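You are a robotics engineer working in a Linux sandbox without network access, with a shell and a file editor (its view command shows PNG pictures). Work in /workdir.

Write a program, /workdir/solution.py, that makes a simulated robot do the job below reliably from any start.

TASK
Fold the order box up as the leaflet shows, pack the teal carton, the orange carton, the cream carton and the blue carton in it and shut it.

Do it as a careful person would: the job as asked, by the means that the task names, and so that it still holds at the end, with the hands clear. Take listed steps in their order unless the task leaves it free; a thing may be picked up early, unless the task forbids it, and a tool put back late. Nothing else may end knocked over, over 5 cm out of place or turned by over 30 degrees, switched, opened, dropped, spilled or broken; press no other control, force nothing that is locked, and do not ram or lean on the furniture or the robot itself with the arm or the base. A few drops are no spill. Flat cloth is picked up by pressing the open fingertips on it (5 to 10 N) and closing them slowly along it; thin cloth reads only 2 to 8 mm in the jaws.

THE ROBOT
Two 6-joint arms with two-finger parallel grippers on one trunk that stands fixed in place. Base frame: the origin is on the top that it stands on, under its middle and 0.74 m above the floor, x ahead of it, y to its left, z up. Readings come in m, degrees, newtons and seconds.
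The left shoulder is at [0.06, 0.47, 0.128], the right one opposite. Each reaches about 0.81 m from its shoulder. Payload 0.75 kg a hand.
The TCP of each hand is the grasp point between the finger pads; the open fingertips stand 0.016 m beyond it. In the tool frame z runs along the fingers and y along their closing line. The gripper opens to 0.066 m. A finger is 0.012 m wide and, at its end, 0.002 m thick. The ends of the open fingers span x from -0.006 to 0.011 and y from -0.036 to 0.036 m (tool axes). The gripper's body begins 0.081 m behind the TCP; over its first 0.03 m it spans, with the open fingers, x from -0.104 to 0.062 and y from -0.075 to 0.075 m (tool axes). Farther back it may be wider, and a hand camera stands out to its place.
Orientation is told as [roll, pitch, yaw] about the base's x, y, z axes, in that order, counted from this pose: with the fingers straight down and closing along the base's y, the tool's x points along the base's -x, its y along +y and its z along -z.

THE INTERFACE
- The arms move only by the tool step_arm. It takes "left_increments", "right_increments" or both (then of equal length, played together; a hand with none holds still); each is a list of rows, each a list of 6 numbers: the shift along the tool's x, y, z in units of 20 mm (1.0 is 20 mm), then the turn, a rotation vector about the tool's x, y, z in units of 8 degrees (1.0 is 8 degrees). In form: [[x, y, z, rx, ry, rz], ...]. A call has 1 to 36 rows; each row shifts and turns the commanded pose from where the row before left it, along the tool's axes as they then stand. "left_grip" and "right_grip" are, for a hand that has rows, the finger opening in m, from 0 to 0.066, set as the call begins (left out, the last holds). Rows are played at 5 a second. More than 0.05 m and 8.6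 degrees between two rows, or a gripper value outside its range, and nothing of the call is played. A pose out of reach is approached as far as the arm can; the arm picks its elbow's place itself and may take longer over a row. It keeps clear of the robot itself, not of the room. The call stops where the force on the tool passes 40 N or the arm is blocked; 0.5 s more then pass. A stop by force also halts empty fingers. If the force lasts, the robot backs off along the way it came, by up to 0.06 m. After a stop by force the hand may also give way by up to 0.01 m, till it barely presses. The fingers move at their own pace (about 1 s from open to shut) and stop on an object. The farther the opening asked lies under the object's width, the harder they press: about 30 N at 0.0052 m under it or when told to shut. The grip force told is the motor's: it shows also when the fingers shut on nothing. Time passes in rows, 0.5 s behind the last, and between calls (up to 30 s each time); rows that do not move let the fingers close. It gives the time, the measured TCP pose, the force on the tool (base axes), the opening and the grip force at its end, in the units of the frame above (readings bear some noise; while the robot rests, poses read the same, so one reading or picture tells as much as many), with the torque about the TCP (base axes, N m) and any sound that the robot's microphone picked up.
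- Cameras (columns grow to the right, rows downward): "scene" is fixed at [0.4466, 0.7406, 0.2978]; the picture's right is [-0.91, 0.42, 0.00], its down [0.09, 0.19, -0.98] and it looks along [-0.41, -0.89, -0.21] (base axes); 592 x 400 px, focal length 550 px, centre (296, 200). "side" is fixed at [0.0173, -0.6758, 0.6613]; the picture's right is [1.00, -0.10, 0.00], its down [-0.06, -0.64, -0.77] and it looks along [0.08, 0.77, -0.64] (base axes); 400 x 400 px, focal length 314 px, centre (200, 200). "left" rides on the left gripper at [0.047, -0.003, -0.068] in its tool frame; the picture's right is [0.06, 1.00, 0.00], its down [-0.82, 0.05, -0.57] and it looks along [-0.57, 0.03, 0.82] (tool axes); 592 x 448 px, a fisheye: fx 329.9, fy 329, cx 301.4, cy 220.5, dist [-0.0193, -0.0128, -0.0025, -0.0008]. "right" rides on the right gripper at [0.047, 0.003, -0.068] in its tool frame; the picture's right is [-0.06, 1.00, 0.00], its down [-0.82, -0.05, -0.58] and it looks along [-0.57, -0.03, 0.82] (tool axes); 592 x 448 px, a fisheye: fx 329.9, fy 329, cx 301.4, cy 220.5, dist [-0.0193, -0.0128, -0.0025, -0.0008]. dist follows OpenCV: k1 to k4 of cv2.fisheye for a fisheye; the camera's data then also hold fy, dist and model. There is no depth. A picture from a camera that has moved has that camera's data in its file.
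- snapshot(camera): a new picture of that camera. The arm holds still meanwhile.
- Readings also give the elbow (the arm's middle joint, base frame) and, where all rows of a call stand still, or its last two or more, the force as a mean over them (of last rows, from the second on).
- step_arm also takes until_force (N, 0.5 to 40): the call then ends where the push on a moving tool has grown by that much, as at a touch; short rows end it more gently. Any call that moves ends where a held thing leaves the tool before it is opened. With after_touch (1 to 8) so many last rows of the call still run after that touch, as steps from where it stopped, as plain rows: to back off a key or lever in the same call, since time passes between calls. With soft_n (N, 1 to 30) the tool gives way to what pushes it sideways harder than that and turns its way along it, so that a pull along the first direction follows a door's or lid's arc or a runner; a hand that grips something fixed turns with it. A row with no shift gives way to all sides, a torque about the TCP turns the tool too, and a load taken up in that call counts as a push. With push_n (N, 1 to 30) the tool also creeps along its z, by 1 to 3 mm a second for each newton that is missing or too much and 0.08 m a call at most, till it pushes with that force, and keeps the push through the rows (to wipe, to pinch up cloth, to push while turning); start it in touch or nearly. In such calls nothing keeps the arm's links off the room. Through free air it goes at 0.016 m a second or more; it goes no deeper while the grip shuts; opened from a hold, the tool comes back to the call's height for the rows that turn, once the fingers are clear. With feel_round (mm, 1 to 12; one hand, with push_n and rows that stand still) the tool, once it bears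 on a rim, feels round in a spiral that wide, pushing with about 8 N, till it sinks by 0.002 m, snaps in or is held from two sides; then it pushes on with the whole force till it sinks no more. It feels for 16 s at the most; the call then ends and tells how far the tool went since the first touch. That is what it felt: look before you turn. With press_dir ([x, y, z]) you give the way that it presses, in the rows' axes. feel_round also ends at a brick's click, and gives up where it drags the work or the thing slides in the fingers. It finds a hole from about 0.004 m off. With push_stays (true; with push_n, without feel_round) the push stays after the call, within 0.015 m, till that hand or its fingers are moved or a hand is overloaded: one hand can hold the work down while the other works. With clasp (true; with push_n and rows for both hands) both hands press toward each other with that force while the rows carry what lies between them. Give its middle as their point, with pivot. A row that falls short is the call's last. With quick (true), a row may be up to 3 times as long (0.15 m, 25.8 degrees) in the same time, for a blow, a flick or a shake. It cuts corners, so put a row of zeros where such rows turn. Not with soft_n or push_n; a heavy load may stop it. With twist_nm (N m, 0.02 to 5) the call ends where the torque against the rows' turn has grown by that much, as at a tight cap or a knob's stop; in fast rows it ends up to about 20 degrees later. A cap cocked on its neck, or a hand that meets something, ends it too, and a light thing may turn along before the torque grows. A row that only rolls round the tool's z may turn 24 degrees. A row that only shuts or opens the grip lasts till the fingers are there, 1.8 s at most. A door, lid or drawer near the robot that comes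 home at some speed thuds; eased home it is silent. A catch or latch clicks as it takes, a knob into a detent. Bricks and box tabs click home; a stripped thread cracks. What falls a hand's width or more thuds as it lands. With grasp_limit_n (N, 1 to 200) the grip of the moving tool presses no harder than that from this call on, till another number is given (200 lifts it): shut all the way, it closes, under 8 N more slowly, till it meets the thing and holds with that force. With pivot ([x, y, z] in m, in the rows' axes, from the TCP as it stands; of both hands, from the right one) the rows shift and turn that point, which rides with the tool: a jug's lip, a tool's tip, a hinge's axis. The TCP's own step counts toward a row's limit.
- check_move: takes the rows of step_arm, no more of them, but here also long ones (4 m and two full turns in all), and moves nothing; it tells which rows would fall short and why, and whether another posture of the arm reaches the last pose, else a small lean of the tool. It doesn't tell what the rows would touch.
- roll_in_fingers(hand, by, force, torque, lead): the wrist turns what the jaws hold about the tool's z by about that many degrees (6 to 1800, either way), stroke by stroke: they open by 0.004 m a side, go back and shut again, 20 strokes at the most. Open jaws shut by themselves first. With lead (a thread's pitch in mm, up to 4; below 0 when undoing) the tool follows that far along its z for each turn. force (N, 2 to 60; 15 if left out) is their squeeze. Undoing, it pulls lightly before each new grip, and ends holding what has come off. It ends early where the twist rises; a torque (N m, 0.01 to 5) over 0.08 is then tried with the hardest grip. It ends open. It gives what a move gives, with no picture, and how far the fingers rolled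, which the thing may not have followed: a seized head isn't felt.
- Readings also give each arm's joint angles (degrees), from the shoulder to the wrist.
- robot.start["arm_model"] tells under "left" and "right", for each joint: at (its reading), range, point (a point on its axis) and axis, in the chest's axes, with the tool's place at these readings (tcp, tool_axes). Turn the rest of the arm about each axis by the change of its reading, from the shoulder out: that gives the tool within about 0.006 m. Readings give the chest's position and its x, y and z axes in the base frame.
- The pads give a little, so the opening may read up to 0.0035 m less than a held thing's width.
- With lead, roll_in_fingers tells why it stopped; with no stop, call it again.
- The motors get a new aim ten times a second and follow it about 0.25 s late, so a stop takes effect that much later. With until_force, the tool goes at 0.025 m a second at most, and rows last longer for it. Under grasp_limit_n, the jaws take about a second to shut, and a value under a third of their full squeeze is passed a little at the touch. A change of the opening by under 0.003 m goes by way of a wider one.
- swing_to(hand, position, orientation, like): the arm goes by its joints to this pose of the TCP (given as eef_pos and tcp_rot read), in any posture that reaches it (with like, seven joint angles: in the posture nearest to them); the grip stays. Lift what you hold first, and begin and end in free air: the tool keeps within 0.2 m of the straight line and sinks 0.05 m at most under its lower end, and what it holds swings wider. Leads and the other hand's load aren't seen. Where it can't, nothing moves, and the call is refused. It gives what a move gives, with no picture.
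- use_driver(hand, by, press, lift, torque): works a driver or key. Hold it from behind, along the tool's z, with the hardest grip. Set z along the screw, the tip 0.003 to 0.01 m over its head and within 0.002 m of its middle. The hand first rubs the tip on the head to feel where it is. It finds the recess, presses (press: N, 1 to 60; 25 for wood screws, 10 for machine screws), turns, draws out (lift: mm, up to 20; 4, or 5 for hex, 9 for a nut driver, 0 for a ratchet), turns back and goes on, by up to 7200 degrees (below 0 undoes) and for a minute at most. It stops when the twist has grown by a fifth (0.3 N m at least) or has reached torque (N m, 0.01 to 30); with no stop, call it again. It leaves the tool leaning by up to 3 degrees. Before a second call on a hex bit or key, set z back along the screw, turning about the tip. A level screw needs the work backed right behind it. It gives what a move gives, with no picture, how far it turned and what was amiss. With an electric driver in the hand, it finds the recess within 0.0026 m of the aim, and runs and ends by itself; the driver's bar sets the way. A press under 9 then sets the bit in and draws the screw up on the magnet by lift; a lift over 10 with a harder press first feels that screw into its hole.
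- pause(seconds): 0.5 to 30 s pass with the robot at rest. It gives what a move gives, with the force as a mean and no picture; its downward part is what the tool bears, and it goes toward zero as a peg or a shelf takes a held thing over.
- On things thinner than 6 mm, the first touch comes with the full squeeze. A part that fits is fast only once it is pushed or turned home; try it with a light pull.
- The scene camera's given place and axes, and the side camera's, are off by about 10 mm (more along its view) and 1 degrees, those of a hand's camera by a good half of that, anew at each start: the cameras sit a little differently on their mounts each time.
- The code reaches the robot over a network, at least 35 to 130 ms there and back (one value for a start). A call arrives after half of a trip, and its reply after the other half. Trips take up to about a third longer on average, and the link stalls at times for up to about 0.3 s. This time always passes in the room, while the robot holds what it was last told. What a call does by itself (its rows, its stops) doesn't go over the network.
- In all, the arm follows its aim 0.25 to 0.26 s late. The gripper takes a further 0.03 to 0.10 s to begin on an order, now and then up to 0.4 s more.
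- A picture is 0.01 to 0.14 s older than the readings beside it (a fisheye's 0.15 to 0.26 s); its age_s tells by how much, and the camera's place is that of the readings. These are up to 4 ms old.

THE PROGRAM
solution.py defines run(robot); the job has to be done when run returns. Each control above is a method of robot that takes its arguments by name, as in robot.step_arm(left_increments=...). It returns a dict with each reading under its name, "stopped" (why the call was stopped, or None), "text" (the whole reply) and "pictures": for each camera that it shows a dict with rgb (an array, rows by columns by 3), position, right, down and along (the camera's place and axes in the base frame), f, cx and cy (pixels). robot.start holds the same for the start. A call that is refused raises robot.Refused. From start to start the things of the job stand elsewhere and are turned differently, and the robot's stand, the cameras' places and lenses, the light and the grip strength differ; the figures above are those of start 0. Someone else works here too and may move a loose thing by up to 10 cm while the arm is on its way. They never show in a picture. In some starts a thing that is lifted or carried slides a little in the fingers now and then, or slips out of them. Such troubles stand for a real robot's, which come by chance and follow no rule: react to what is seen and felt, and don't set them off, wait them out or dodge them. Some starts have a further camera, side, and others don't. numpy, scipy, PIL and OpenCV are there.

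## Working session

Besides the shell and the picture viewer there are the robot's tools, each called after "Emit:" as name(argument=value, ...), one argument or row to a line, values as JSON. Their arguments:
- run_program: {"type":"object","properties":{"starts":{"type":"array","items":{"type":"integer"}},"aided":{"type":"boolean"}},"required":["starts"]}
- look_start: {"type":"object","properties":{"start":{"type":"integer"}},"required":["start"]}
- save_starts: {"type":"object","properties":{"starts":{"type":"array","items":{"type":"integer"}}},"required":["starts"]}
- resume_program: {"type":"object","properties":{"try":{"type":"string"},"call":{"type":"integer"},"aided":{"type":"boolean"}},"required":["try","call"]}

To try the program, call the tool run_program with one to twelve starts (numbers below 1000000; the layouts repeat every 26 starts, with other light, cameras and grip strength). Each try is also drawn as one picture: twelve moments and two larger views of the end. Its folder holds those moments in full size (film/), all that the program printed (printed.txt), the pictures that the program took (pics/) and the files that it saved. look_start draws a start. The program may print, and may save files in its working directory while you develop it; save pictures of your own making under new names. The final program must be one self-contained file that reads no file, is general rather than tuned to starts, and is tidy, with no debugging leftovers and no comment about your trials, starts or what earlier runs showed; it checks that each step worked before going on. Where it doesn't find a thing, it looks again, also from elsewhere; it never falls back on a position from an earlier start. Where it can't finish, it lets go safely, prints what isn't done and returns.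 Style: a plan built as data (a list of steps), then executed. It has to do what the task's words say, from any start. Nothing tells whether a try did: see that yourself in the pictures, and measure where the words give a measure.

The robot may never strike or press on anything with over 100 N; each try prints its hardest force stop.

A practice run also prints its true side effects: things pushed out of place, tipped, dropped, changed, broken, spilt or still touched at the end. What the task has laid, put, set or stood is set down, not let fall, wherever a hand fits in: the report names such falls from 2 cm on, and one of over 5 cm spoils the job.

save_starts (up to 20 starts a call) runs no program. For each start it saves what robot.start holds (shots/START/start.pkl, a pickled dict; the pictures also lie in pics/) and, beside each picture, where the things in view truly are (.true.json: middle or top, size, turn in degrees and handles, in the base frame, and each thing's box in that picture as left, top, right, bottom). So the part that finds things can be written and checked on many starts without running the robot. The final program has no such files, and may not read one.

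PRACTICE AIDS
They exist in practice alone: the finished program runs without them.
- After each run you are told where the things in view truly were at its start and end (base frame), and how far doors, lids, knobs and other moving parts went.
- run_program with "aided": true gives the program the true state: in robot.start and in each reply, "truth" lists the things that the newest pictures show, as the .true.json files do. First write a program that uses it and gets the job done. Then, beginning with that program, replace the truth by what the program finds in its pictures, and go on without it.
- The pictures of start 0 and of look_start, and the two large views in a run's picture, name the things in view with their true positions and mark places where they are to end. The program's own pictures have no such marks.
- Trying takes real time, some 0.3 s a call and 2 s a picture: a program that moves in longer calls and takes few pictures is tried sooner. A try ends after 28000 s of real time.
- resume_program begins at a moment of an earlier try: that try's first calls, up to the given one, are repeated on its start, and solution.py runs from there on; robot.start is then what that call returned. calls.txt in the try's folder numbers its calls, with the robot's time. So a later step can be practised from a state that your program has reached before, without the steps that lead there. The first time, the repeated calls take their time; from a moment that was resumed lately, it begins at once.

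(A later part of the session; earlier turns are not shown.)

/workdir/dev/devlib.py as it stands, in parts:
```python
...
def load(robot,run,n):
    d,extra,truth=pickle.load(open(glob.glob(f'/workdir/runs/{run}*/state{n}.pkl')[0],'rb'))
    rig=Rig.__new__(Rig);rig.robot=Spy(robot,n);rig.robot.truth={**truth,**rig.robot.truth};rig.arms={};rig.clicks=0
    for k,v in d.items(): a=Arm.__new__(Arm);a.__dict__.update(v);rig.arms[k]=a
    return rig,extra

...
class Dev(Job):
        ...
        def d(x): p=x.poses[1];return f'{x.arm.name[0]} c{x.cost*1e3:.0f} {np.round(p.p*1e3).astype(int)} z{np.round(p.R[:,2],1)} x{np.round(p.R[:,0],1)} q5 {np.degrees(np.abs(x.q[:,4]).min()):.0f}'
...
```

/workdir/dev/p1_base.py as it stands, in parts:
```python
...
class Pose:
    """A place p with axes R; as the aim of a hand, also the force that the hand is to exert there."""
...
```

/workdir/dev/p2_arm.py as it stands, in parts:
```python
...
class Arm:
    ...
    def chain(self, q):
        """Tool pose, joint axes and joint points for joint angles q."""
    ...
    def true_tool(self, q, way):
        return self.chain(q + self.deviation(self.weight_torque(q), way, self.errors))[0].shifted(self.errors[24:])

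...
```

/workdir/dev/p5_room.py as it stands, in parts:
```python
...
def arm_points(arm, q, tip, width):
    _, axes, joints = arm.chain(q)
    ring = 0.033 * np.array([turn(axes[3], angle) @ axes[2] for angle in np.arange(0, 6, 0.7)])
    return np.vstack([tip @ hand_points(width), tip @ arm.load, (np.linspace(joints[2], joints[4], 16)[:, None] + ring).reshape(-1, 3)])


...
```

```bash
cd /workdir; for n in 1 2 4 6 13 18; do echo == $n; sed -n '8,52p' runs/054_start$n/printed.txt | grep -v 'STATE\|use room\| ear l\|land\| top l\| held l' | sed -e 's/box \[[^]]*\] [-0-9.]* t0//' | cut -c1-170 | head -24; done
```

```text
== 1
total 140 flsu:12 
   ->(22,-10,110)n2 toll0/0 frsu:15 trfei:20 trbei:18 tlbei:12 tlfei:20 
   ->(20,-18,40)n7 toll0/0 bfwu:20 
   ->(20,-18,80)n4 toll0/0 riwiis:20 
   ->(8,-18,-50)n13 toll0/0 cbw:20 ffu:20 flwu:20 frwu:19 rl:7 
   ->(16,-10,-160)n11 toll0/0 ptc:19 poc:19 pcc:19 pbc:19 sl:20
prise z0=0.6 g5.1 g6.1 N17 at[1.22 0.21 0.72] z[ 0.15 -0.   -0.99] -> g9.6 w50 at[-37.13  -0.39  26.4 ]  ls=33
   over 5 139.83494533131707 0.039264773052414374 [ -3.3 -10.4   6.6]  lfe=-1 ls=136 lbe=-1
   over 6 145.77170964981073 0.039222363446349204 [ -1.7 -11.    9.1]  lfe=-14 ls=142 lbe=-14
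   over 10 151.220762176852 0.03930969876610954 [ -1.2 -12.1  13.6]  lfe=-28 ls=147 lbe=-28
## 59 t=119 cpu=87 fold the left side up  lfe=-19 ls=88 lbe=-19
   shift [172. -91.] 111 -> [ 220. -100.] 110 2
prise z0=0.9 g6.9 N14 at[0.78 1.15 1.19] z[ 0.15  0.   -0.99] -> g9.8 w51 at[-35.62   0.15  29.3 ]  lfe=-19 ls=88 lbe=-19 rs=36
   over 5 139.10822359739421 0.03604826787767398 [-6.6 20.5  7.1]  lfe=-19 ls=88 lbe=-19 rfe=-8 rs=140 rbe=-8
   over 6 145.97835792316673 0.03552386184312677 [-7.3 22.9 11.3]  lfe=-19 ls=88 lbe=-19 rfe=-26 rs=146 rbe=-26
   over 10 152.35017996980216 0.035092889618553356 [-4.8 21.7 12.5]  lfe=-19 ls=88 lbe=-19 rfe=-48 rs=152 rbe=-48
## 93 t=184 cpu=88 fold the right side up  lfe=-19 ls=88 lbe=-19 rfe=-38 rs=94 rbe=-38
## 110 t=214 cpu=88 turn the right front ear in  lfe=-19? ls=88? lbe=-19? rfe=87 rs=89 rbe=-38?
## 128 t=247 cpu=90 turn the right back ear in  lfe=-19 ls=88 lbe=-19 rfe=87 rs=89 rbe=86
## 145 t=278 cpu=90 turn the left back ear in  lfe=-19? ls=87 lbe=84 rfe=86 rs=76 rbe=86
## 163 t=309 cpu=91 turn the left front ear in  lfe=87 ls=88 lbe=84 bw=-1 rfe=86? l=1 rs=76? rbe=86
   shift [227. -98.] 109 -> [ 200. -180.] 40 7
== 2
total 97 flsu:20 
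   ->(16,6,-70)n2 toll0/0 frsu:13 trfei:20 
   ->(26,4,20)n9 toll1/0 trbei:20 tlbei:20 tlfei:20 bfwu:15 riwiis:20 cbw:20 
   ->(34,-6,20)n5 toll0/0 ffu:19 flwu:20 frwu:20 rl:7 ptc:20 poc:20 pcc:20 pbc:20 sl:20
prise z0=0.4 g6.4 N14 at[ 0.55 -0.57  0.69] z[ 0.16  0.   -0.99] -> g11.7 w49 at[-37.87  -0.02  27.38]  ls=34
   over 5 139.43304476894681 0.034828076245223834 [-4.3 18.9  6.8]  lbe=-9 ls=140 lfe=-9
   over 6 145.32049063802117 0.03479648530008932 [-2.7 18.2 10.9]  lbe=-25 ls=146 lfe=-25
   over 10 152.48430660821614 0.034401007187971816 [-3.4 19.1  8.7]  lbe=-48 ls=153 lfe=-49
## 58 t=123 cpu=141 fold the left side up  lbe=-34 ls=93 lfe=-34
   shift [157.  19.] -84 -> [160.  60.] -70 2
prise z0=0.4 g5.7 N14 at[0.57 0.43 0.69] z[ 0.15  0.   -0.99] -> g0.1 w8 at[10.79 15.47 26.46]  lbe=-34 ls=92 rs=10 lfe=-34
   over 5 139.78785325477583 0.03792219161662366 [ -1.1 -12.    5.5]  lbe=-34 rbe=-2 ls=92 rs=136 lfe=-34 rfe=-2
   over 6 144.5895011337632 0.03797160437389821 [ -0.5 -14.1   7.8]  lbe=-34 rbe=-13 ls=92 rs=141 lfe=-34 rfe=-13
   over 10 149.67837463536313 0.03750731518950331 [ -0.8 -14.4  12.9]  lbe=-34 rbe=-25 ls=92 rs=146 lfe=-34 rfe=-25
## 92 t=189 cpu=141 fold the right side up  lbe=-34 rbe=-16 ls=92 rs=88 lfe=-34 rfe=-16
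## 109 t=217 cpu=142 turn the right front ear in  lbe=-34? rbe=-16? ls=92? rs=88 lfe=-34? rfe=86
   shift [162.  56.] -69 -> [260.  40.] 20 9
## 138 t=268 cpu=143 turn the right back ear in  lbe=-34 rbe=87 ls=91 rs=88 lfe=-34 rfe=86
## 156 t=300 cpu=144 turn the left back ear in  lbe=86 rbe=87 ls=88 rs=88 lfe=-34 rfe=86
## 174 t=330 cpu=144 turn the left front ear in  lbe=86? rbe=87 ls=90 rs=88? lfe=89 rfe=86?
== 4
total 167 
   ->(22,-12,100)n4 toll0/0 flsu:20 frsu:15 trfei:20 trbei:20 tlbei:12 
   ->(22,-16,40)n6 toll0/0 tlfei:20 bfwu:19 
   ->(22,-4,140)n10 toll0/0 riwiis:20 cbw:20 
   ->(22,4,-180)n4 toll0/0 ffu:15 flwu:17 frwu:14 rl:7 ptc:20 poc:20 pcc:20 pbc:20 sl:14
   shift [ 145. -128.] 87 -> [ 220. -120.] 100 4
prise z0=0.0 g4.0 g6.5 N20 at[ 2.22  1.09 -0.06] z[ 0.15  0.   -0.99] -> g10.2 w50 at[-36.05  -0.34  26.2 ]  ls=34
   over 5 139.2268279934048 0.03820139973007972 [-4.7 -9.1  4.9]  lfe=-1 ls=135 lbe=-1
   over 6 145.97748679703776 0.03791857567285653 [ -3.2 -11.    8.2]  lfe=-14 ls=141 lbe=-13
   over 10 150.95911082225135 0.03807752270070017 [ -5.  -13.6   9.9]  lfe=-27 ls=146 lbe=-26
## 75 t=147 cpu=96 fold the left side up  lfe=-18 ls=88 lbe=-18
prise z0=0.9 g6.1 N14 at[ 1.41 -0.66  1.14] z[ 0.16  0.   -0.99] -> g0.1 w29 at[-9.97 -6.13 27.23]  lfe=-18 ls=88 lbe=-18 rs=15
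   over 5 141.27189048556795 0.036907650964801954 [-7.3 19.8  6.3]  lfe=-18 ls=88 lbe=-17 rfe=-7 rs=140 rbe=-7
   over 6 146.43518541246064 0.036569319129188704 [-5.6 19.8  9.5]  lfe=-18 ls=88 lbe=-17 rfe=-22 rs=145 rbe=-21
   over 10 151.9996996006854 0.03700986855481076 [-6.1 21.6 11.9]  lfe=-18 ls=88 lbe=-17 rfe=-39 rs=150 rbe=-39
## 100 t=202 cpu=97 fold the right side up  lfe=-17 ls=88 lbe=-17 rfe=-35 rs=93 rbe=-35
## 117 t=232 cpu=97 turn the right front ear in  lfe=-17? ls=88? lbe=-17 rfe=86 rs=89 rbe=-35?
## 135 t=263 cpu=98 turn the right back ear in  lfe=-17 ls=88 lbe=-17 rfe=86 rs=89 rbe=87
## 155 t=300 cpu=98 turn the left back ear in  lfe=-17? ls=88 lbe=84 rfe=86 rs=75 rbe=87
   shift [ 226. -135.] 98 -> [ 220. -160.] 40 6
## 184 t=346 cpu=98 turn the left front ear in  lfe=86 ls=88 lbe=84? rfe=86? rs=75? rbe=87
== 6
total 93 flsu:17 
   ->(24,8,60)n17 toll0/1 frsu:15 trfei:20 trbei:16 tlbei:20 tlfei:20 
   ->(34,-6,10)n7 toll0/0 bfwu:17 riwiis:19 cbw:20 ffu:20 flwu:19 frwu:14 rl:7 ptc:20 poc:20 pcc:20 pbc:20 sl:20
prise z0=-0.4 g6.0 N14 at[ 1.02 -0.22 -0.11] z[ 0.15  0.   -0.99] -> g11.2 w41 at[-39.36   0.99  24.4 ]  ls=31
   over 5 141.1129390149258 0.0372028593555676 [-2.7 13.5  5.9]  lbe=-3 ls=137 lfe=-3
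   over 6 147.25095113501007 0.03708241929015038 [-3.4 14.7 10.3]  lbe=-17 ls=143 lfe=-17
   over 10 151.9035636732464 0.03687607164349649 [-4.2 17.3 11.9]  lbe=-30 ls=148 lfe=-30
## 58 t=119 cpu=144 fold the left side up  lbe=-23 ls=90 lfe=-23
   shift [190.  36.] -107 -> [240.  80.] 60 17
prise z0=-0.6 g4.5 g6.2 N19 at[ 0.55 -0.64 -0.33] z[ 0.15  0.   -0.99] -> g10.7 w36 at[-37.82   1.23  22.45]  lbe=-23 ls=89 lfe=-23 rs=29
   over 5 139.3214284135437 0.03746014201249754 [-3.   9.4  5. ]  lbe=-23 ls=89 lfe=-23 rbe=-1 rs=135 rfe=-1
   over 6 143.91798610471494 0.037528405443380417 [-1.   8.6 10. ]  lbe=-23 ls=89 lfe=-23 rbe=-10 rs=140 rfe=-10
   over 10 149.1539978742831 0.037510568202515256 [-1.7  8.  12.1]  lbe=-23 ls=89 lfe=-23 rbe=-23 rs=145 rfe=-23
## 96 t=195 cpu=147 fold the right side up  lbe=-23 ls=89 lfe=-23 rbe=-13 rs=87 rfe=-13
## 113 t=222 cpu=147 turn the right front ear in  lbe=-23 ls=89? lfe=-23? rbe=-13? rs=87 rfe=86
## 131 t=256 cpu=148 turn the right back ear in  lbe=-23 ls=89 lfe=-23 rbe=86 rs=87 rfe=86
## 149 t=288 cpu=148 turn the left back ear in  lbe=86 ls=87 lfe=-23 rbe=86 rs=87 rfe=86
## 166 t=314 cpu=149 turn the left front ear in  lbe=86 ls=90 lfe=88 rbe=85? rs=87? rfe=86?
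   shift [240.  75.] 59 -> [340. -60.] 10 7
prise z0=0.3 g3.9 g6.3 N20 at[2.34 0.35 0.51] z[ 0.15 -0.   -0.99] -> g1.4 w20 at[-41.16   5.7   40.52]  lbe=86 ls=90 lfe=88 rbe=85 rs=87 fw=4 wt=13 iw=90 rfe=86
== 13
total 171 
   ->(20,-14,100)n2 toll0/0 flsu:20 frsu:15 trfei:18 trbei:18 tlbei:12 tlfei:18 
   ->(20,-18,40)n6 toll0/0 bfwu:20 
   ->(20,-18,80)n4 toll0/0 riwiis:20 
   ->(4,-18,-70)n15 toll0/0 cbw:20 ffu:20 flwu:20 frwu:20 rl:7 
   ->(16,-10,-160)n9 toll0/0 ptc:19 poc:19 pcc:19 pbc:19 sl:20
   shift [ 152. -132.] 99 -> [ 200. -140.] 100 2
prise z0=0.5 g7.9 N14 at[-4.4  -1.11  0.79] z[ 0.14 -0.   -0.99] -> g9.7 w50 at[-39.64  -1.62  25.78]  ls=32
   over 5 137.12072931411828 0.03471125198571394 [ -3.9 -15.2   7. ]  lfe=-6 ls=139 lbe=-6
   over 6 143.7320023625577 0.034283394462373565 [ -2.7 -14.2  12.2]  lfe=-22 ls=145 lbe=-22
   over 10 149.27400886807365 0.033711847550836053 [ -2.9 -16.2  14. ]  lfe=-39 ls=150 lbe=-39
## 74 t=141 cpu=86 fold the left side up  lfe=-32 ls=92 lbe=-32
prise z0=0.9 g5.0 g7.5 N17 at[ 2.08 -0.87  1.38] z[ 0.16  0.   -0.99] -> g9.2 w57 at[-32.55  -0.84  33.21]  rs=42 lfe=-32 ls=92 lbe=-32
   over 5 141.2934988559674 0.03799979938834837 [-4.7 19.2  7.5]  rfe=-8 rs=140 lfe=-32 rbe=-8 ls=92 lbe=-32
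   over 6 146.42226568685112 0.03805087638553719 [-3.7 19.2  8.6]  rfe=-22 rs=145 lfe=-32 rbe=-22 ls=92 lbe=-32
   over 10 151.75464936936788 0.03719449608412469 [-4.6 19.  12.2]  rfe=-37 rs=150 lfe=-32 rbe=-37 ls=92 lbe=-32
## 100 t=196 cpu=86 fold the right side up  rfe=-33 rs=92 lfe=-32 rbe=-33 ls=92 lbe=-32
## 117 t=226 cpu=87 turn the right front ear in  rfe=86 rs=88 lfe=-32? rbe=-33? ls=92? lbe=-32?
## 134 t=254 cpu=87 turn the right back ear in  rfe=86 rs=88 lfe=-32 rbe=87 ls=92 lbe=-32
## 152 t=287 cpu=87 turn the left back ear in  rfe=86 rs=74 lfe=-32? rbe=87 ls=92 lbe=84
## 170 t=318 cpu=88 turn the left front ear in  rfe=86? rs=74? lfe=86 rbe=87 ls=89 lbe=84
   shift [ 201. -149.] 95 -> [ 200. -180.] 40 6
== 18
total 1505 
   ->(12,10,-60)n3 toll0/0 flsu:19 frsu:13 
   ->(14,10,-50)n1 toll1/0 trfei:17 
   ->(10,14,-110)n6 toll0/1 trbei:17 tlbei:17 tlfei:20 
   ->(28,8,0)n13 toll400/0 bfwu:9 riwiis:15 
   ->(32,10,80)n9 toll0/1 cbw:20 ffu:20 flwu:18 
   ->(28,0,40)n5 toll0/0 frwu:18 rl:7 ptc:20 poc:20 pcc:20 pbc:20 sl:20
   shift [109. 152.] -88 -> [120. 100.] -60 3
   shift [111. 129.] -73 -> [120. 100.] -60 1
prise z0=1.2 g4.8 g5.7 N18 at[ 3.06 -0.94  1.17] z[ 0.16 -0.   -0.99] -> g0.0 w15 at[ 4.92  1.49 27.96]  ls=8
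   over 5 140.08031740798174 0.03652840046104307 [-3.9 14.6  7.1]  lbe=-6 ls=139 lfe=-6
   over 6 146.32616334683533 0.036514865047388816 [-3.6 15.8 10.6]  lbe=-22 ls=145 lfe=-22
   over 10 151.7585762668914 0.036513271291331126 [-4.9 15.6 13.7]  lbe=-39 ls=150 lfe=-39
## 92 t=162 cpu=105 fold the left side up  lbe=-29 ls=91 lfe=-29
prise z0=0.4 g4.1 g5.9 N20 at[ 2.29 -1.19  0.49] z[ 0.16 -0.   -0.99] -> g10.8 w49 at[-35.52  -3.52  26.12]  rs=33 lbe=-29 ls=91 lfe=-29
   over 5 139.79985246407858 0.03699503890320997 [ -0.3 -13.    4.8]  rs=135 lbe=-29 ls=91 lfe=-29 rfe=-20
   over 6 145.21471372597517 0.03679419150862393 [ -1.5 -13.5   7.5]  rbe=-12 rs=141 lbe=-29 ls=91 lfe=-29 rfe=-24
   over 10 150.95610439889282 0.03686063430430375 [ -1.6 -18.7   9. ]  rbe=-26 rs=146 lbe=-29 ls=91 lfe=-29 rfe=-29
## 118 t=216 cpu=105 fold the right side up  rbe=-15 rs=88 lbe=-29 ls=91 lfe=-29 rfe=-15
   shift [119. 107.] -64 -> [140. 100.] -50 1
## 145 t=256 cpu=106 turn the right front ear in  rbe=-15? rs=88 lbe=-29? ls=91? lfe=-29? rfe=86
   shift [140. 100.] -50 -> [100. 140.] -110 6
## 172 t=298 cpu=106 turn the right back ear in  rbe=87 l=1 bw=-1 rs=88 lbe=-29 ls=90 lfe=-29? rfe=86
```

```bash
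cd /workdir; cat > tmp/guard.py <<'E'
import sys;sys.path.insert(0,'/workdir/dev')
from devlib import *
def segd(a,b,c,d):
    A=np.linspace(a,b,40);B=np.linspace(c,d,40);D=np.linalg.norm(A[:,None]-B[None],axis=2);i,j=np.unravel_index(D.argmin(),D.shape);return f'{D.min()*1e3:.0f}({i/39:.1f},{j/39:.1f})'
for run,calls in (('054_start2',(221,225,226,227,228,229,230)),('054_start4',(240,245,246,247,280,281,282,325,326)),('054_start13',(239,244,245)),('054_start18',(277,282)),('054_start1',(236,241))):
    L=pickle.load(open(f'runs/{run}/log.pkl','rb'));d,_,_=pickle.load(open(f'runs/{run}/state34.pkl','rb'))
    arms={}
    for k,v in d.items(): a=Arm.__new__(Arm);a.__dict__.update(v);arms[k]=a
    for e in L:
        if len(e)==2 and e[0] in calls:
            S={};P={}
            for k,a in arms.items():
                q=e[1][k]['q'];t,ax,pt=a.chain(q);S[k]=dict(up=(pt[1],pt[2]),fore=(pt[2],pt[4]),hand=(pt[4],t.p-0.08*t.R[:,2]))
                P[k]=arm_points(a,q,a.true_tool(q,a.way)@Pose(TIP),e[1][k]['w']);P[k+'r']=arm_points(a,q,t@Pose(TIP),e[1][k]['w'])
            dd=cKDTree(P['left']).query(P['right']);dr=cKDTree(P['leftr']).query(P['rightr'])
            print(run,e[0],'pts',round(dd[0].min()*1e3),'read',round(dr[0].min()*1e3),' '.join(f'{x}-{y} {segd(*S["left"][x],*S["right"][y])}' for x in('fore','hand') for y in('fore','hand')))
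E
python3 tmp/guard.py; sed -n 136,146p runs/054_start4/printed.txt | cut -c1-220; grep -n 'blocked' runs/054_start4/printed.txt | cut -c1-60
```

```text
054_start2 221 pts 21 read 22 fore-fore 140(1.0,0.7) fore-hand 169(1.0,0.0) hand-fore 137(0.3,0.7) hand-hand 137(1.0,0.9)
054_start2 225 pts 6 read 6 fore-fore 140(1.0,0.7) fore-hand 162(1.0,0.2) hand-fore 140(0.0,0.7) hand-hand 132(1.0,1.0)
054_start2 226 pts 15 read 16 fore-fore 142(1.0,0.6) fore-hand 178(1.0,0.0) hand-fore 121(0.6,0.7) hand-hand 136(1.0,0.5)
054_start2 227 pts 15 read 16 fore-fore 142(1.0,0.6) fore-hand 178(1.0,0.0) hand-fore 121(0.7,0.7) hand-hand 136(1.0,0.5)
054_start2 228 pts 15 read 16 fore-fore 143(1.0,0.6) fore-hand 179(1.0,0.0) hand-fore 121(0.7,0.7) hand-hand 136(1.0,0.5)
054_start2 229 pts 15 read 16 fore-fore 143(1.0,0.6) fore-hand 179(1.0,0.0) hand-fore 121(0.7,0.7) hand-hand 136(1.0,0.4)
054_start2 230 pts 15 read 16 fore-fore 143(1.0,0.6) fore-hand 179(1.0,0.0) hand-fore 121(0.7,0.7) hand-hand 136(1.0,0.5)
054_start4 240 pts 25 read 28 fore-fore 148(0.6,1.0) fore-hand 142(0.7,0.4) hand-fore 189(0.0,0.9) hand-hand 136(0.9,1.0)
054_start4 245 pts 6 read 3 fore-fore 157(0.6,1.0) fore-hand 157(0.6,0.0) hand-fore 186(0.3,0.9) hand-hand 137(1.0,1.0)
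054_start4 246 pts 15 read 17 fore-fore 147(0.6,1.0) fore-hand 122(0.7,0.7) hand-fore 195(0.0,1.0) hand-hand 137(0.5,1.0)
054_start4 247 pts 15 read 17 fore-fore 147(0.6,1.0) fore-hand 122(0.7,0.7) hand-fore 195(0.0,1.0) hand-hand 138(0.5,1.0)
054_start4 280 pts 7 read 5 fore-fore 160(0.6,1.0) fore-hand 160(0.6,0.0) hand-fore 187(0.3,0.9) hand-hand 139(1.0,1.0)
054_start4 281 pts 17 read 18 fore-fore 148(0.6,1.0) fore-hand 124(0.7,0.7) hand-fore 196(0.0,1.0) hand-hand 139(0.5,1.0)
054_start4 282 pts 16 read 18 fore-fore 149(0.6,1.0) fore-hand 123(0.7,0.7) hand-fore 196(0.0,1.0) hand-hand 139(0.5,1.0)
054_start4 325 pts 19 read 18 fore-fore 151(0.6,1.0) fore-hand 125(0.7,0.8) hand-fore 195(0.0,0.9) hand-hand 137(0.5,1.0)
054_start4 326 pts 19 read 18 fore-fore 151(0.6,1.0) fore-hand 125(0.7,0.8) hand-fore 195(0.0,0.9) hand-hand 138(0.5,1.0)
054_start13 239 pts 42 read 34 fore-fore 229(1.0,1.0) fore-hand 226(1.0,0.3) hand-fore 189(1.0,1.0) hand-hand 146(1.0,1.0)
054_start13 244 pts 29 read 20 fore-fore 230(1.0,1.0) fore-hand 230(1.0,0.0) hand-fore 159(1.0,1.0) hand-hand 148(1.0,0.5)
054_start13 245 pts 39 read 36 fore-fore 230(1.0,1.0) fore-hand 227(1.0,0.3) hand-fore 193(1.0,1.0) hand-hand 147(1.0,1.0)
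054_start18 277 pts 31 read 16 fore-fore 175(1.0,0.7) fore-hand 190(1.0,0.1) hand-fore 169(0.4,0.8) hand-hand 144(1.0,1.0)
054_start18 282 pts 42 read 23 fore-fore 170(1.0,0.7) fore-hand 192(1.0,0.0) hand-fore 142(0.8,0.8) hand-hand 139(1.0,0.5)
054_start1 236 pts 34 read 38 fore-fore 226(1.0,1.0) fore-hand 225(1.0,0.2) hand-fore 187(1.0,1.0) hand-hand 149(1.0,0.9)
054_start1 241 pts 22 read 27 fore-fore 229(1.0,1.0) fore-hand 229(1.0,0.0) hand-fore 158(1.0,1.0) hand-hand 150(1.0,0.4)
397 roll (90, 42, 72, 0.035, 5, 0.042) r at[-30 -56  40] e[ 0.4 -0.4 -0.1] F[10 -6 -1] w41.9 g0.0 box [0.238, -0.105, 0.001] 80.0 t0 lfe=90 ls=89 iw=89 wt=3 fw=18 lbe=84 rfe=88 rs=92 rbe=87
398 roll (90, 45, 90, 0.034, 2, 0.035) r at[-30 -59  33] e[ 0.2 -0.2  1.6] F[ 1 -2  4] w34.8 g0.0 box [0.238, -0.105, 0.001] 80.0 t0 lfe=90 ls=89 iw=89 wt=3 fw=18 lbe=84 rfe=88 rs=92 rbe=87
399 roll (90, 48, 107, 0.033, 0, 0.025) r at[-30 -64  26] e[-0.3 -0.2  0.8] F[ 0 -2  4] w25.0 g0.0 box [0.238, -0.105, 0.001] 80.0 t0 lfe=90 ls=89 iw=89 wt=3 fw=18 lbe=84 rfe=88 rs=92 rbe=87
400 roll (90, 55, 120, 0.032, 0, 0.012) r at[-32 -67  21] e[-2.   0.6 -0.9] F[-7  5  1] w12.0 g0.1 box [0.238, -0.105, 0.001] 80.0 t0 lfe=90 ls=89 iw=89 wt=3 fw=18 lbe=84 rfe=88 rs=92 rbe=87
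401 home l at[ 1 44  4] e[-0.7  2.3 -0.7] F[ 0  0 20] w0.0 g20.1 | r at[-31 -68  21] e[-1.   0.  -0.2] F[-8  5  0] w2.1 g16.1 box [0.238, -0.105, 0.001] 80.0 t0 lfe=89 ls=89 iw=89 wt=3 fw=18 lbe=84 rfe=88 rs=92 rbe=87
  !! 404 ['the right forearm leant on something, up to 29 N', 'stopped (right hand): the arm was blocked (forearm on the other arm); the commanded pose is now the measured one']
roll the inner wall into its slots: the left arm did not arrive: stopped (right hand): the arm was blocked (forearm on the other arm); the commanded pose is now the measured one
## 411 t=678 cpu=107 roll the inner wall into its slots box [0.241, -0.104, 0.002] 81.0 t0 lfe=88 ls=88 iw=89 wt=3 fw=18 lbe=84 rfe=88 rs=92 rbe=87
STATE 411
GAVE UP it does not work
## 421 t=695 cpu=107 END box [0.241, -0.104, 0.002] 81.0 t0 lfe=88 ls=88 iw=89 wt=3 fw=18 lbe=84 rfe=88 rs=92? rbe=87?
141:  !! 404 ['the right forearm leant on something, up to 2
142:roll the inner wall into its slots: the left arm did not
```

```bash
cd /workdir; cat > tmp/guard.py <<'E'
import sys;sys.path.insert(0,'/workdir/dev')
from devlib import *
def segd(a,b,c,d):
    A=np.linspace(a,b,40);B=np.linspace(c,d,40);D=np.linalg.norm(A[:,None]-B[None],axis=2);i,j=np.unravel_index(D.argmin(),D.shape);return f'{D.min()*1e3:.0f}({i/39:.1f},{j/39:.1f})'
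for run,calls in (('054_start2',(226,)),('054_start4',(246,281,325,402,403,404))):
    L=pickle.load(open(f'runs/{run}/log.pkl','rb'));d,_,_=pickle.load(open(f'runs/{run}/state34.pkl','rb'))
    arms={}
    for k,v in d.items(): a=Arm.__new__(Arm);a.__dict__.update(v);arms[k]=a
    for e in L:
        if len(e)==2 and e[0] in calls:
            S={};P={};T={}
            for k,a in arms.items():
                q=e[1][k]['q'];t,ax,pt=a.chain(q);S[k]=dict(up=(pt[1],pt[2]),fore=(pt[2],pt[4]),hand=(pt[4],t.p-0.08*t.R[:,2]))
                T[k]=a.true_tool(q,a.way)@Pose(TIP);P[k]=arm_points(a,q,T[k],e[1][k]['w'])
            dd=cKDTree(P['left']).query(P['right']);i=dd[0].argmin();jj=dd[1][i]
            print(run,e[0],'pts',round(dd[0].min()*1e3),'L',T['left'].inv()@P['left'][jj]*1e3,'R',T['right'].inv()@P['right'][i]*1e3,' '.join(f'{x}-{y} {segd(*S["left"][x],*S["right"][y])}' for x in('up','fore','hand') for y in('up','fore','hand')))
            print('     q',np.degrees(e[1]['left']['q']).round(),np.degrees(e[1]['right']['q']).round())
E
python3 tmp/guard.py; grep -n '^40[0-5] ' runs/054_start4/calls.txt | cut -c1-200; sed -n 130,135p runs/054_start4/printed.txt | cut -c1-220
```

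```text
054_start2 226 pts 15 L [  16.   75. -117.] R [  56.03  -24.71 -211.9 ] up-up 537(1.0,1.0) up-fore 369(1.0,1.0) up-hand 369(1.0,0.0) fore-up 239(1.0,1.0) fore-fore 142(1.0,0.6) fore-hand 178(1.0,0.0) hand-up 239(0.1,1.0) hand-fore 121(0.6,0.7) hand-hand 136(1.0,0.5)
     q [ 79.  33.  64. -14.  76. -33.] [60. 38. 66.  2. 75. 40.]
054_start4 246 pts 15 L [  95.9    36.61 -216.54] R [ -30.  -75. -117.] up-up 520(1.0,1.0) up-fore 226(1.0,1.0) up-hand 225(1.0,0.1) fore-up 351(1.0,1.0) fore-fore 147(0.6,1.0) fore-hand 122(0.7,0.7) hand-up 351(0.0,1.0) hand-fore 195(0.0,1.0) hand-hand 137(0.5,1.0)
     q [63. 41. 64.  4. 76. 22.] [ 83.  33.  67. -25.  75.  -0.]
054_start4 281 pts 17 L [  94.91   39.22 -217.09] R [ -30.  -75. -117.] up-up 521(1.0,1.0) up-fore 227(1.0,1.0) up-hand 226(1.0,0.1) fore-up 351(1.0,1.0) fore-fore 148(0.6,1.0) fore-hand 124(0.7,0.7) hand-up 351(0.0,1.0) hand-fore 196(0.0,1.0) hand-hand 139(0.5,1.0)
     q [63. 40. 65.  4. 76. 23.] [ 84.  33.  67. -25.  75.  -1.]
054_start4 325 pts 19 L [  93.65   42.44 -220.06] R [ -30.  -75. -117.] up-up 520(1.0,1.0) up-fore 231(1.0,1.0) up-hand 231(1.0,0.1) fore-up 338(1.0,1.0) fore-fore 151(0.6,1.0) fore-hand 125(0.7,0.8) hand-up 338(0.0,1.0) hand-fore 195(0.0,0.9) hand-hand 137(0.5,1.0)
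     q [67. 38. 69.  4. 74. 25.] [ 87.  33.  67. -25.  77.   3.]
054_start4 402 pts 49 L [ 11.   -10.12 -21.5 ] R [ 16. -75. -90.] up-up 595(1.0,1.0) up-fore 453(1.0,1.0) up-hand 453(1.0,0.0) fore-up 342(1.0,0.8) fore-fore 244(1.0,0.8) fore-hand 248(1.0,0.2) hand-up 342(0.0,0.8) hand-fore 207(1.0,1.0) hand-hand 171(1.0,1.0)
     q [ 89.  42.  64. 140. -70.   1.] [ 52.  16. 105.   3.  57. 157.]
054_start4 403 pts 100 L [ 7.  -4.5 -7. ] R [  16.  -75. -117.] up-up 667(1.0,1.0) up-fore 537(1.0,1.0) up-hand 537(1.0,0.0) fore-up 392(1.0,1.0) fore-fore 292(1.0,0.9) fore-hand 294(1.0,0.0) hand-up 392(0.1,1.0) hand-fore 226(1.0,1.0) hand-hand 221(1.0,0.4)
     q [ 89.  22.  84. 140. -70.   1.] [ 52.  16. 105.   3.  57. 157.]
054_start4 404 pts 11 L [-8.  -4.5 -7. ] R [ -11.91  -38.19 -245.  ] up-up 668(1.0,1.0) up-fore 527(1.0,1.0) up-hand 527(1.0,0.0) fore-up 386(1.0,1.0) fore-fore 249(1.0,1.0) fore-hand 249(1.0,0.0) hand-up 312(1.0,1.0) hand-fore 130(1.0,0.9) hand-hand 131(1.0,0.0)
     q [ 80.  22.  81. 100. -25.  20.] [ 52.  16. 105.   3.  57. 157.]
400:400 663.9 s step_arm
401:401 665.3 s step_arm
402:402 667.4 s step_arm
403:403 670.2 s swing_to
404:404 672.3 s swing_to
405:405 673.1 s swing_to
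368 open l at[ 60 -65  46] e[ 0.4  0.5 -3.4] F[ 4  3 29] w0.0 g19.2 | r at[-32 -68  18] e[-2.   0.9 -3. ] F[-1  2 -5] w16.6 g0.1 box [0.22, -0.143, 0.002] 90.0 t0 lfe=90 ls=89 iw=89 wt=3 fw=15 lbe=84 rfe=88 rs=92 rbe=87
## 373 t=624 cpu=103 roll the inner wall into its slots box [0.22, -0.143, 0.002] 90.0 t0 lfe=90 ls=89 iw=89 wt=3 fw=15 lbe=84 rfe=88 rs=92 rbe=87
   shift [ 225. -142.] 90 -> [ 240. -100.] 80 2
   use room 20 r c0 [-97   0  28] z[ 0.  0. -1.] x[0. 1. 0.] q5 51
   use room 19 r c2 [ -30 -190   48] z[ 0.   0.3 -0.9] x[ 1. -0. -0.] q5 58 || l c6 [ 0 40  3] z[-0.  -0.7 -0.7] x[-1.  0. -0.] q5 65 || l c4 [ 60 -66  54] z[-0.5  0.  -0.9] x[ 0.  1. -0.] q5 54
396 roll (90, 34, 60, 0.036, 10, 0.047) r at[-29 -55  51] e[ 0.8 -0.4  0.9] F[10 -6 -1] w46.8 g0.0 box [0.238, -0.105, 0.001] 80.0 t0 lfe=90 ls=89 iw=89 wt=3 fw=18 lbe=84 rfe=88 rs=92 rbe=87
```

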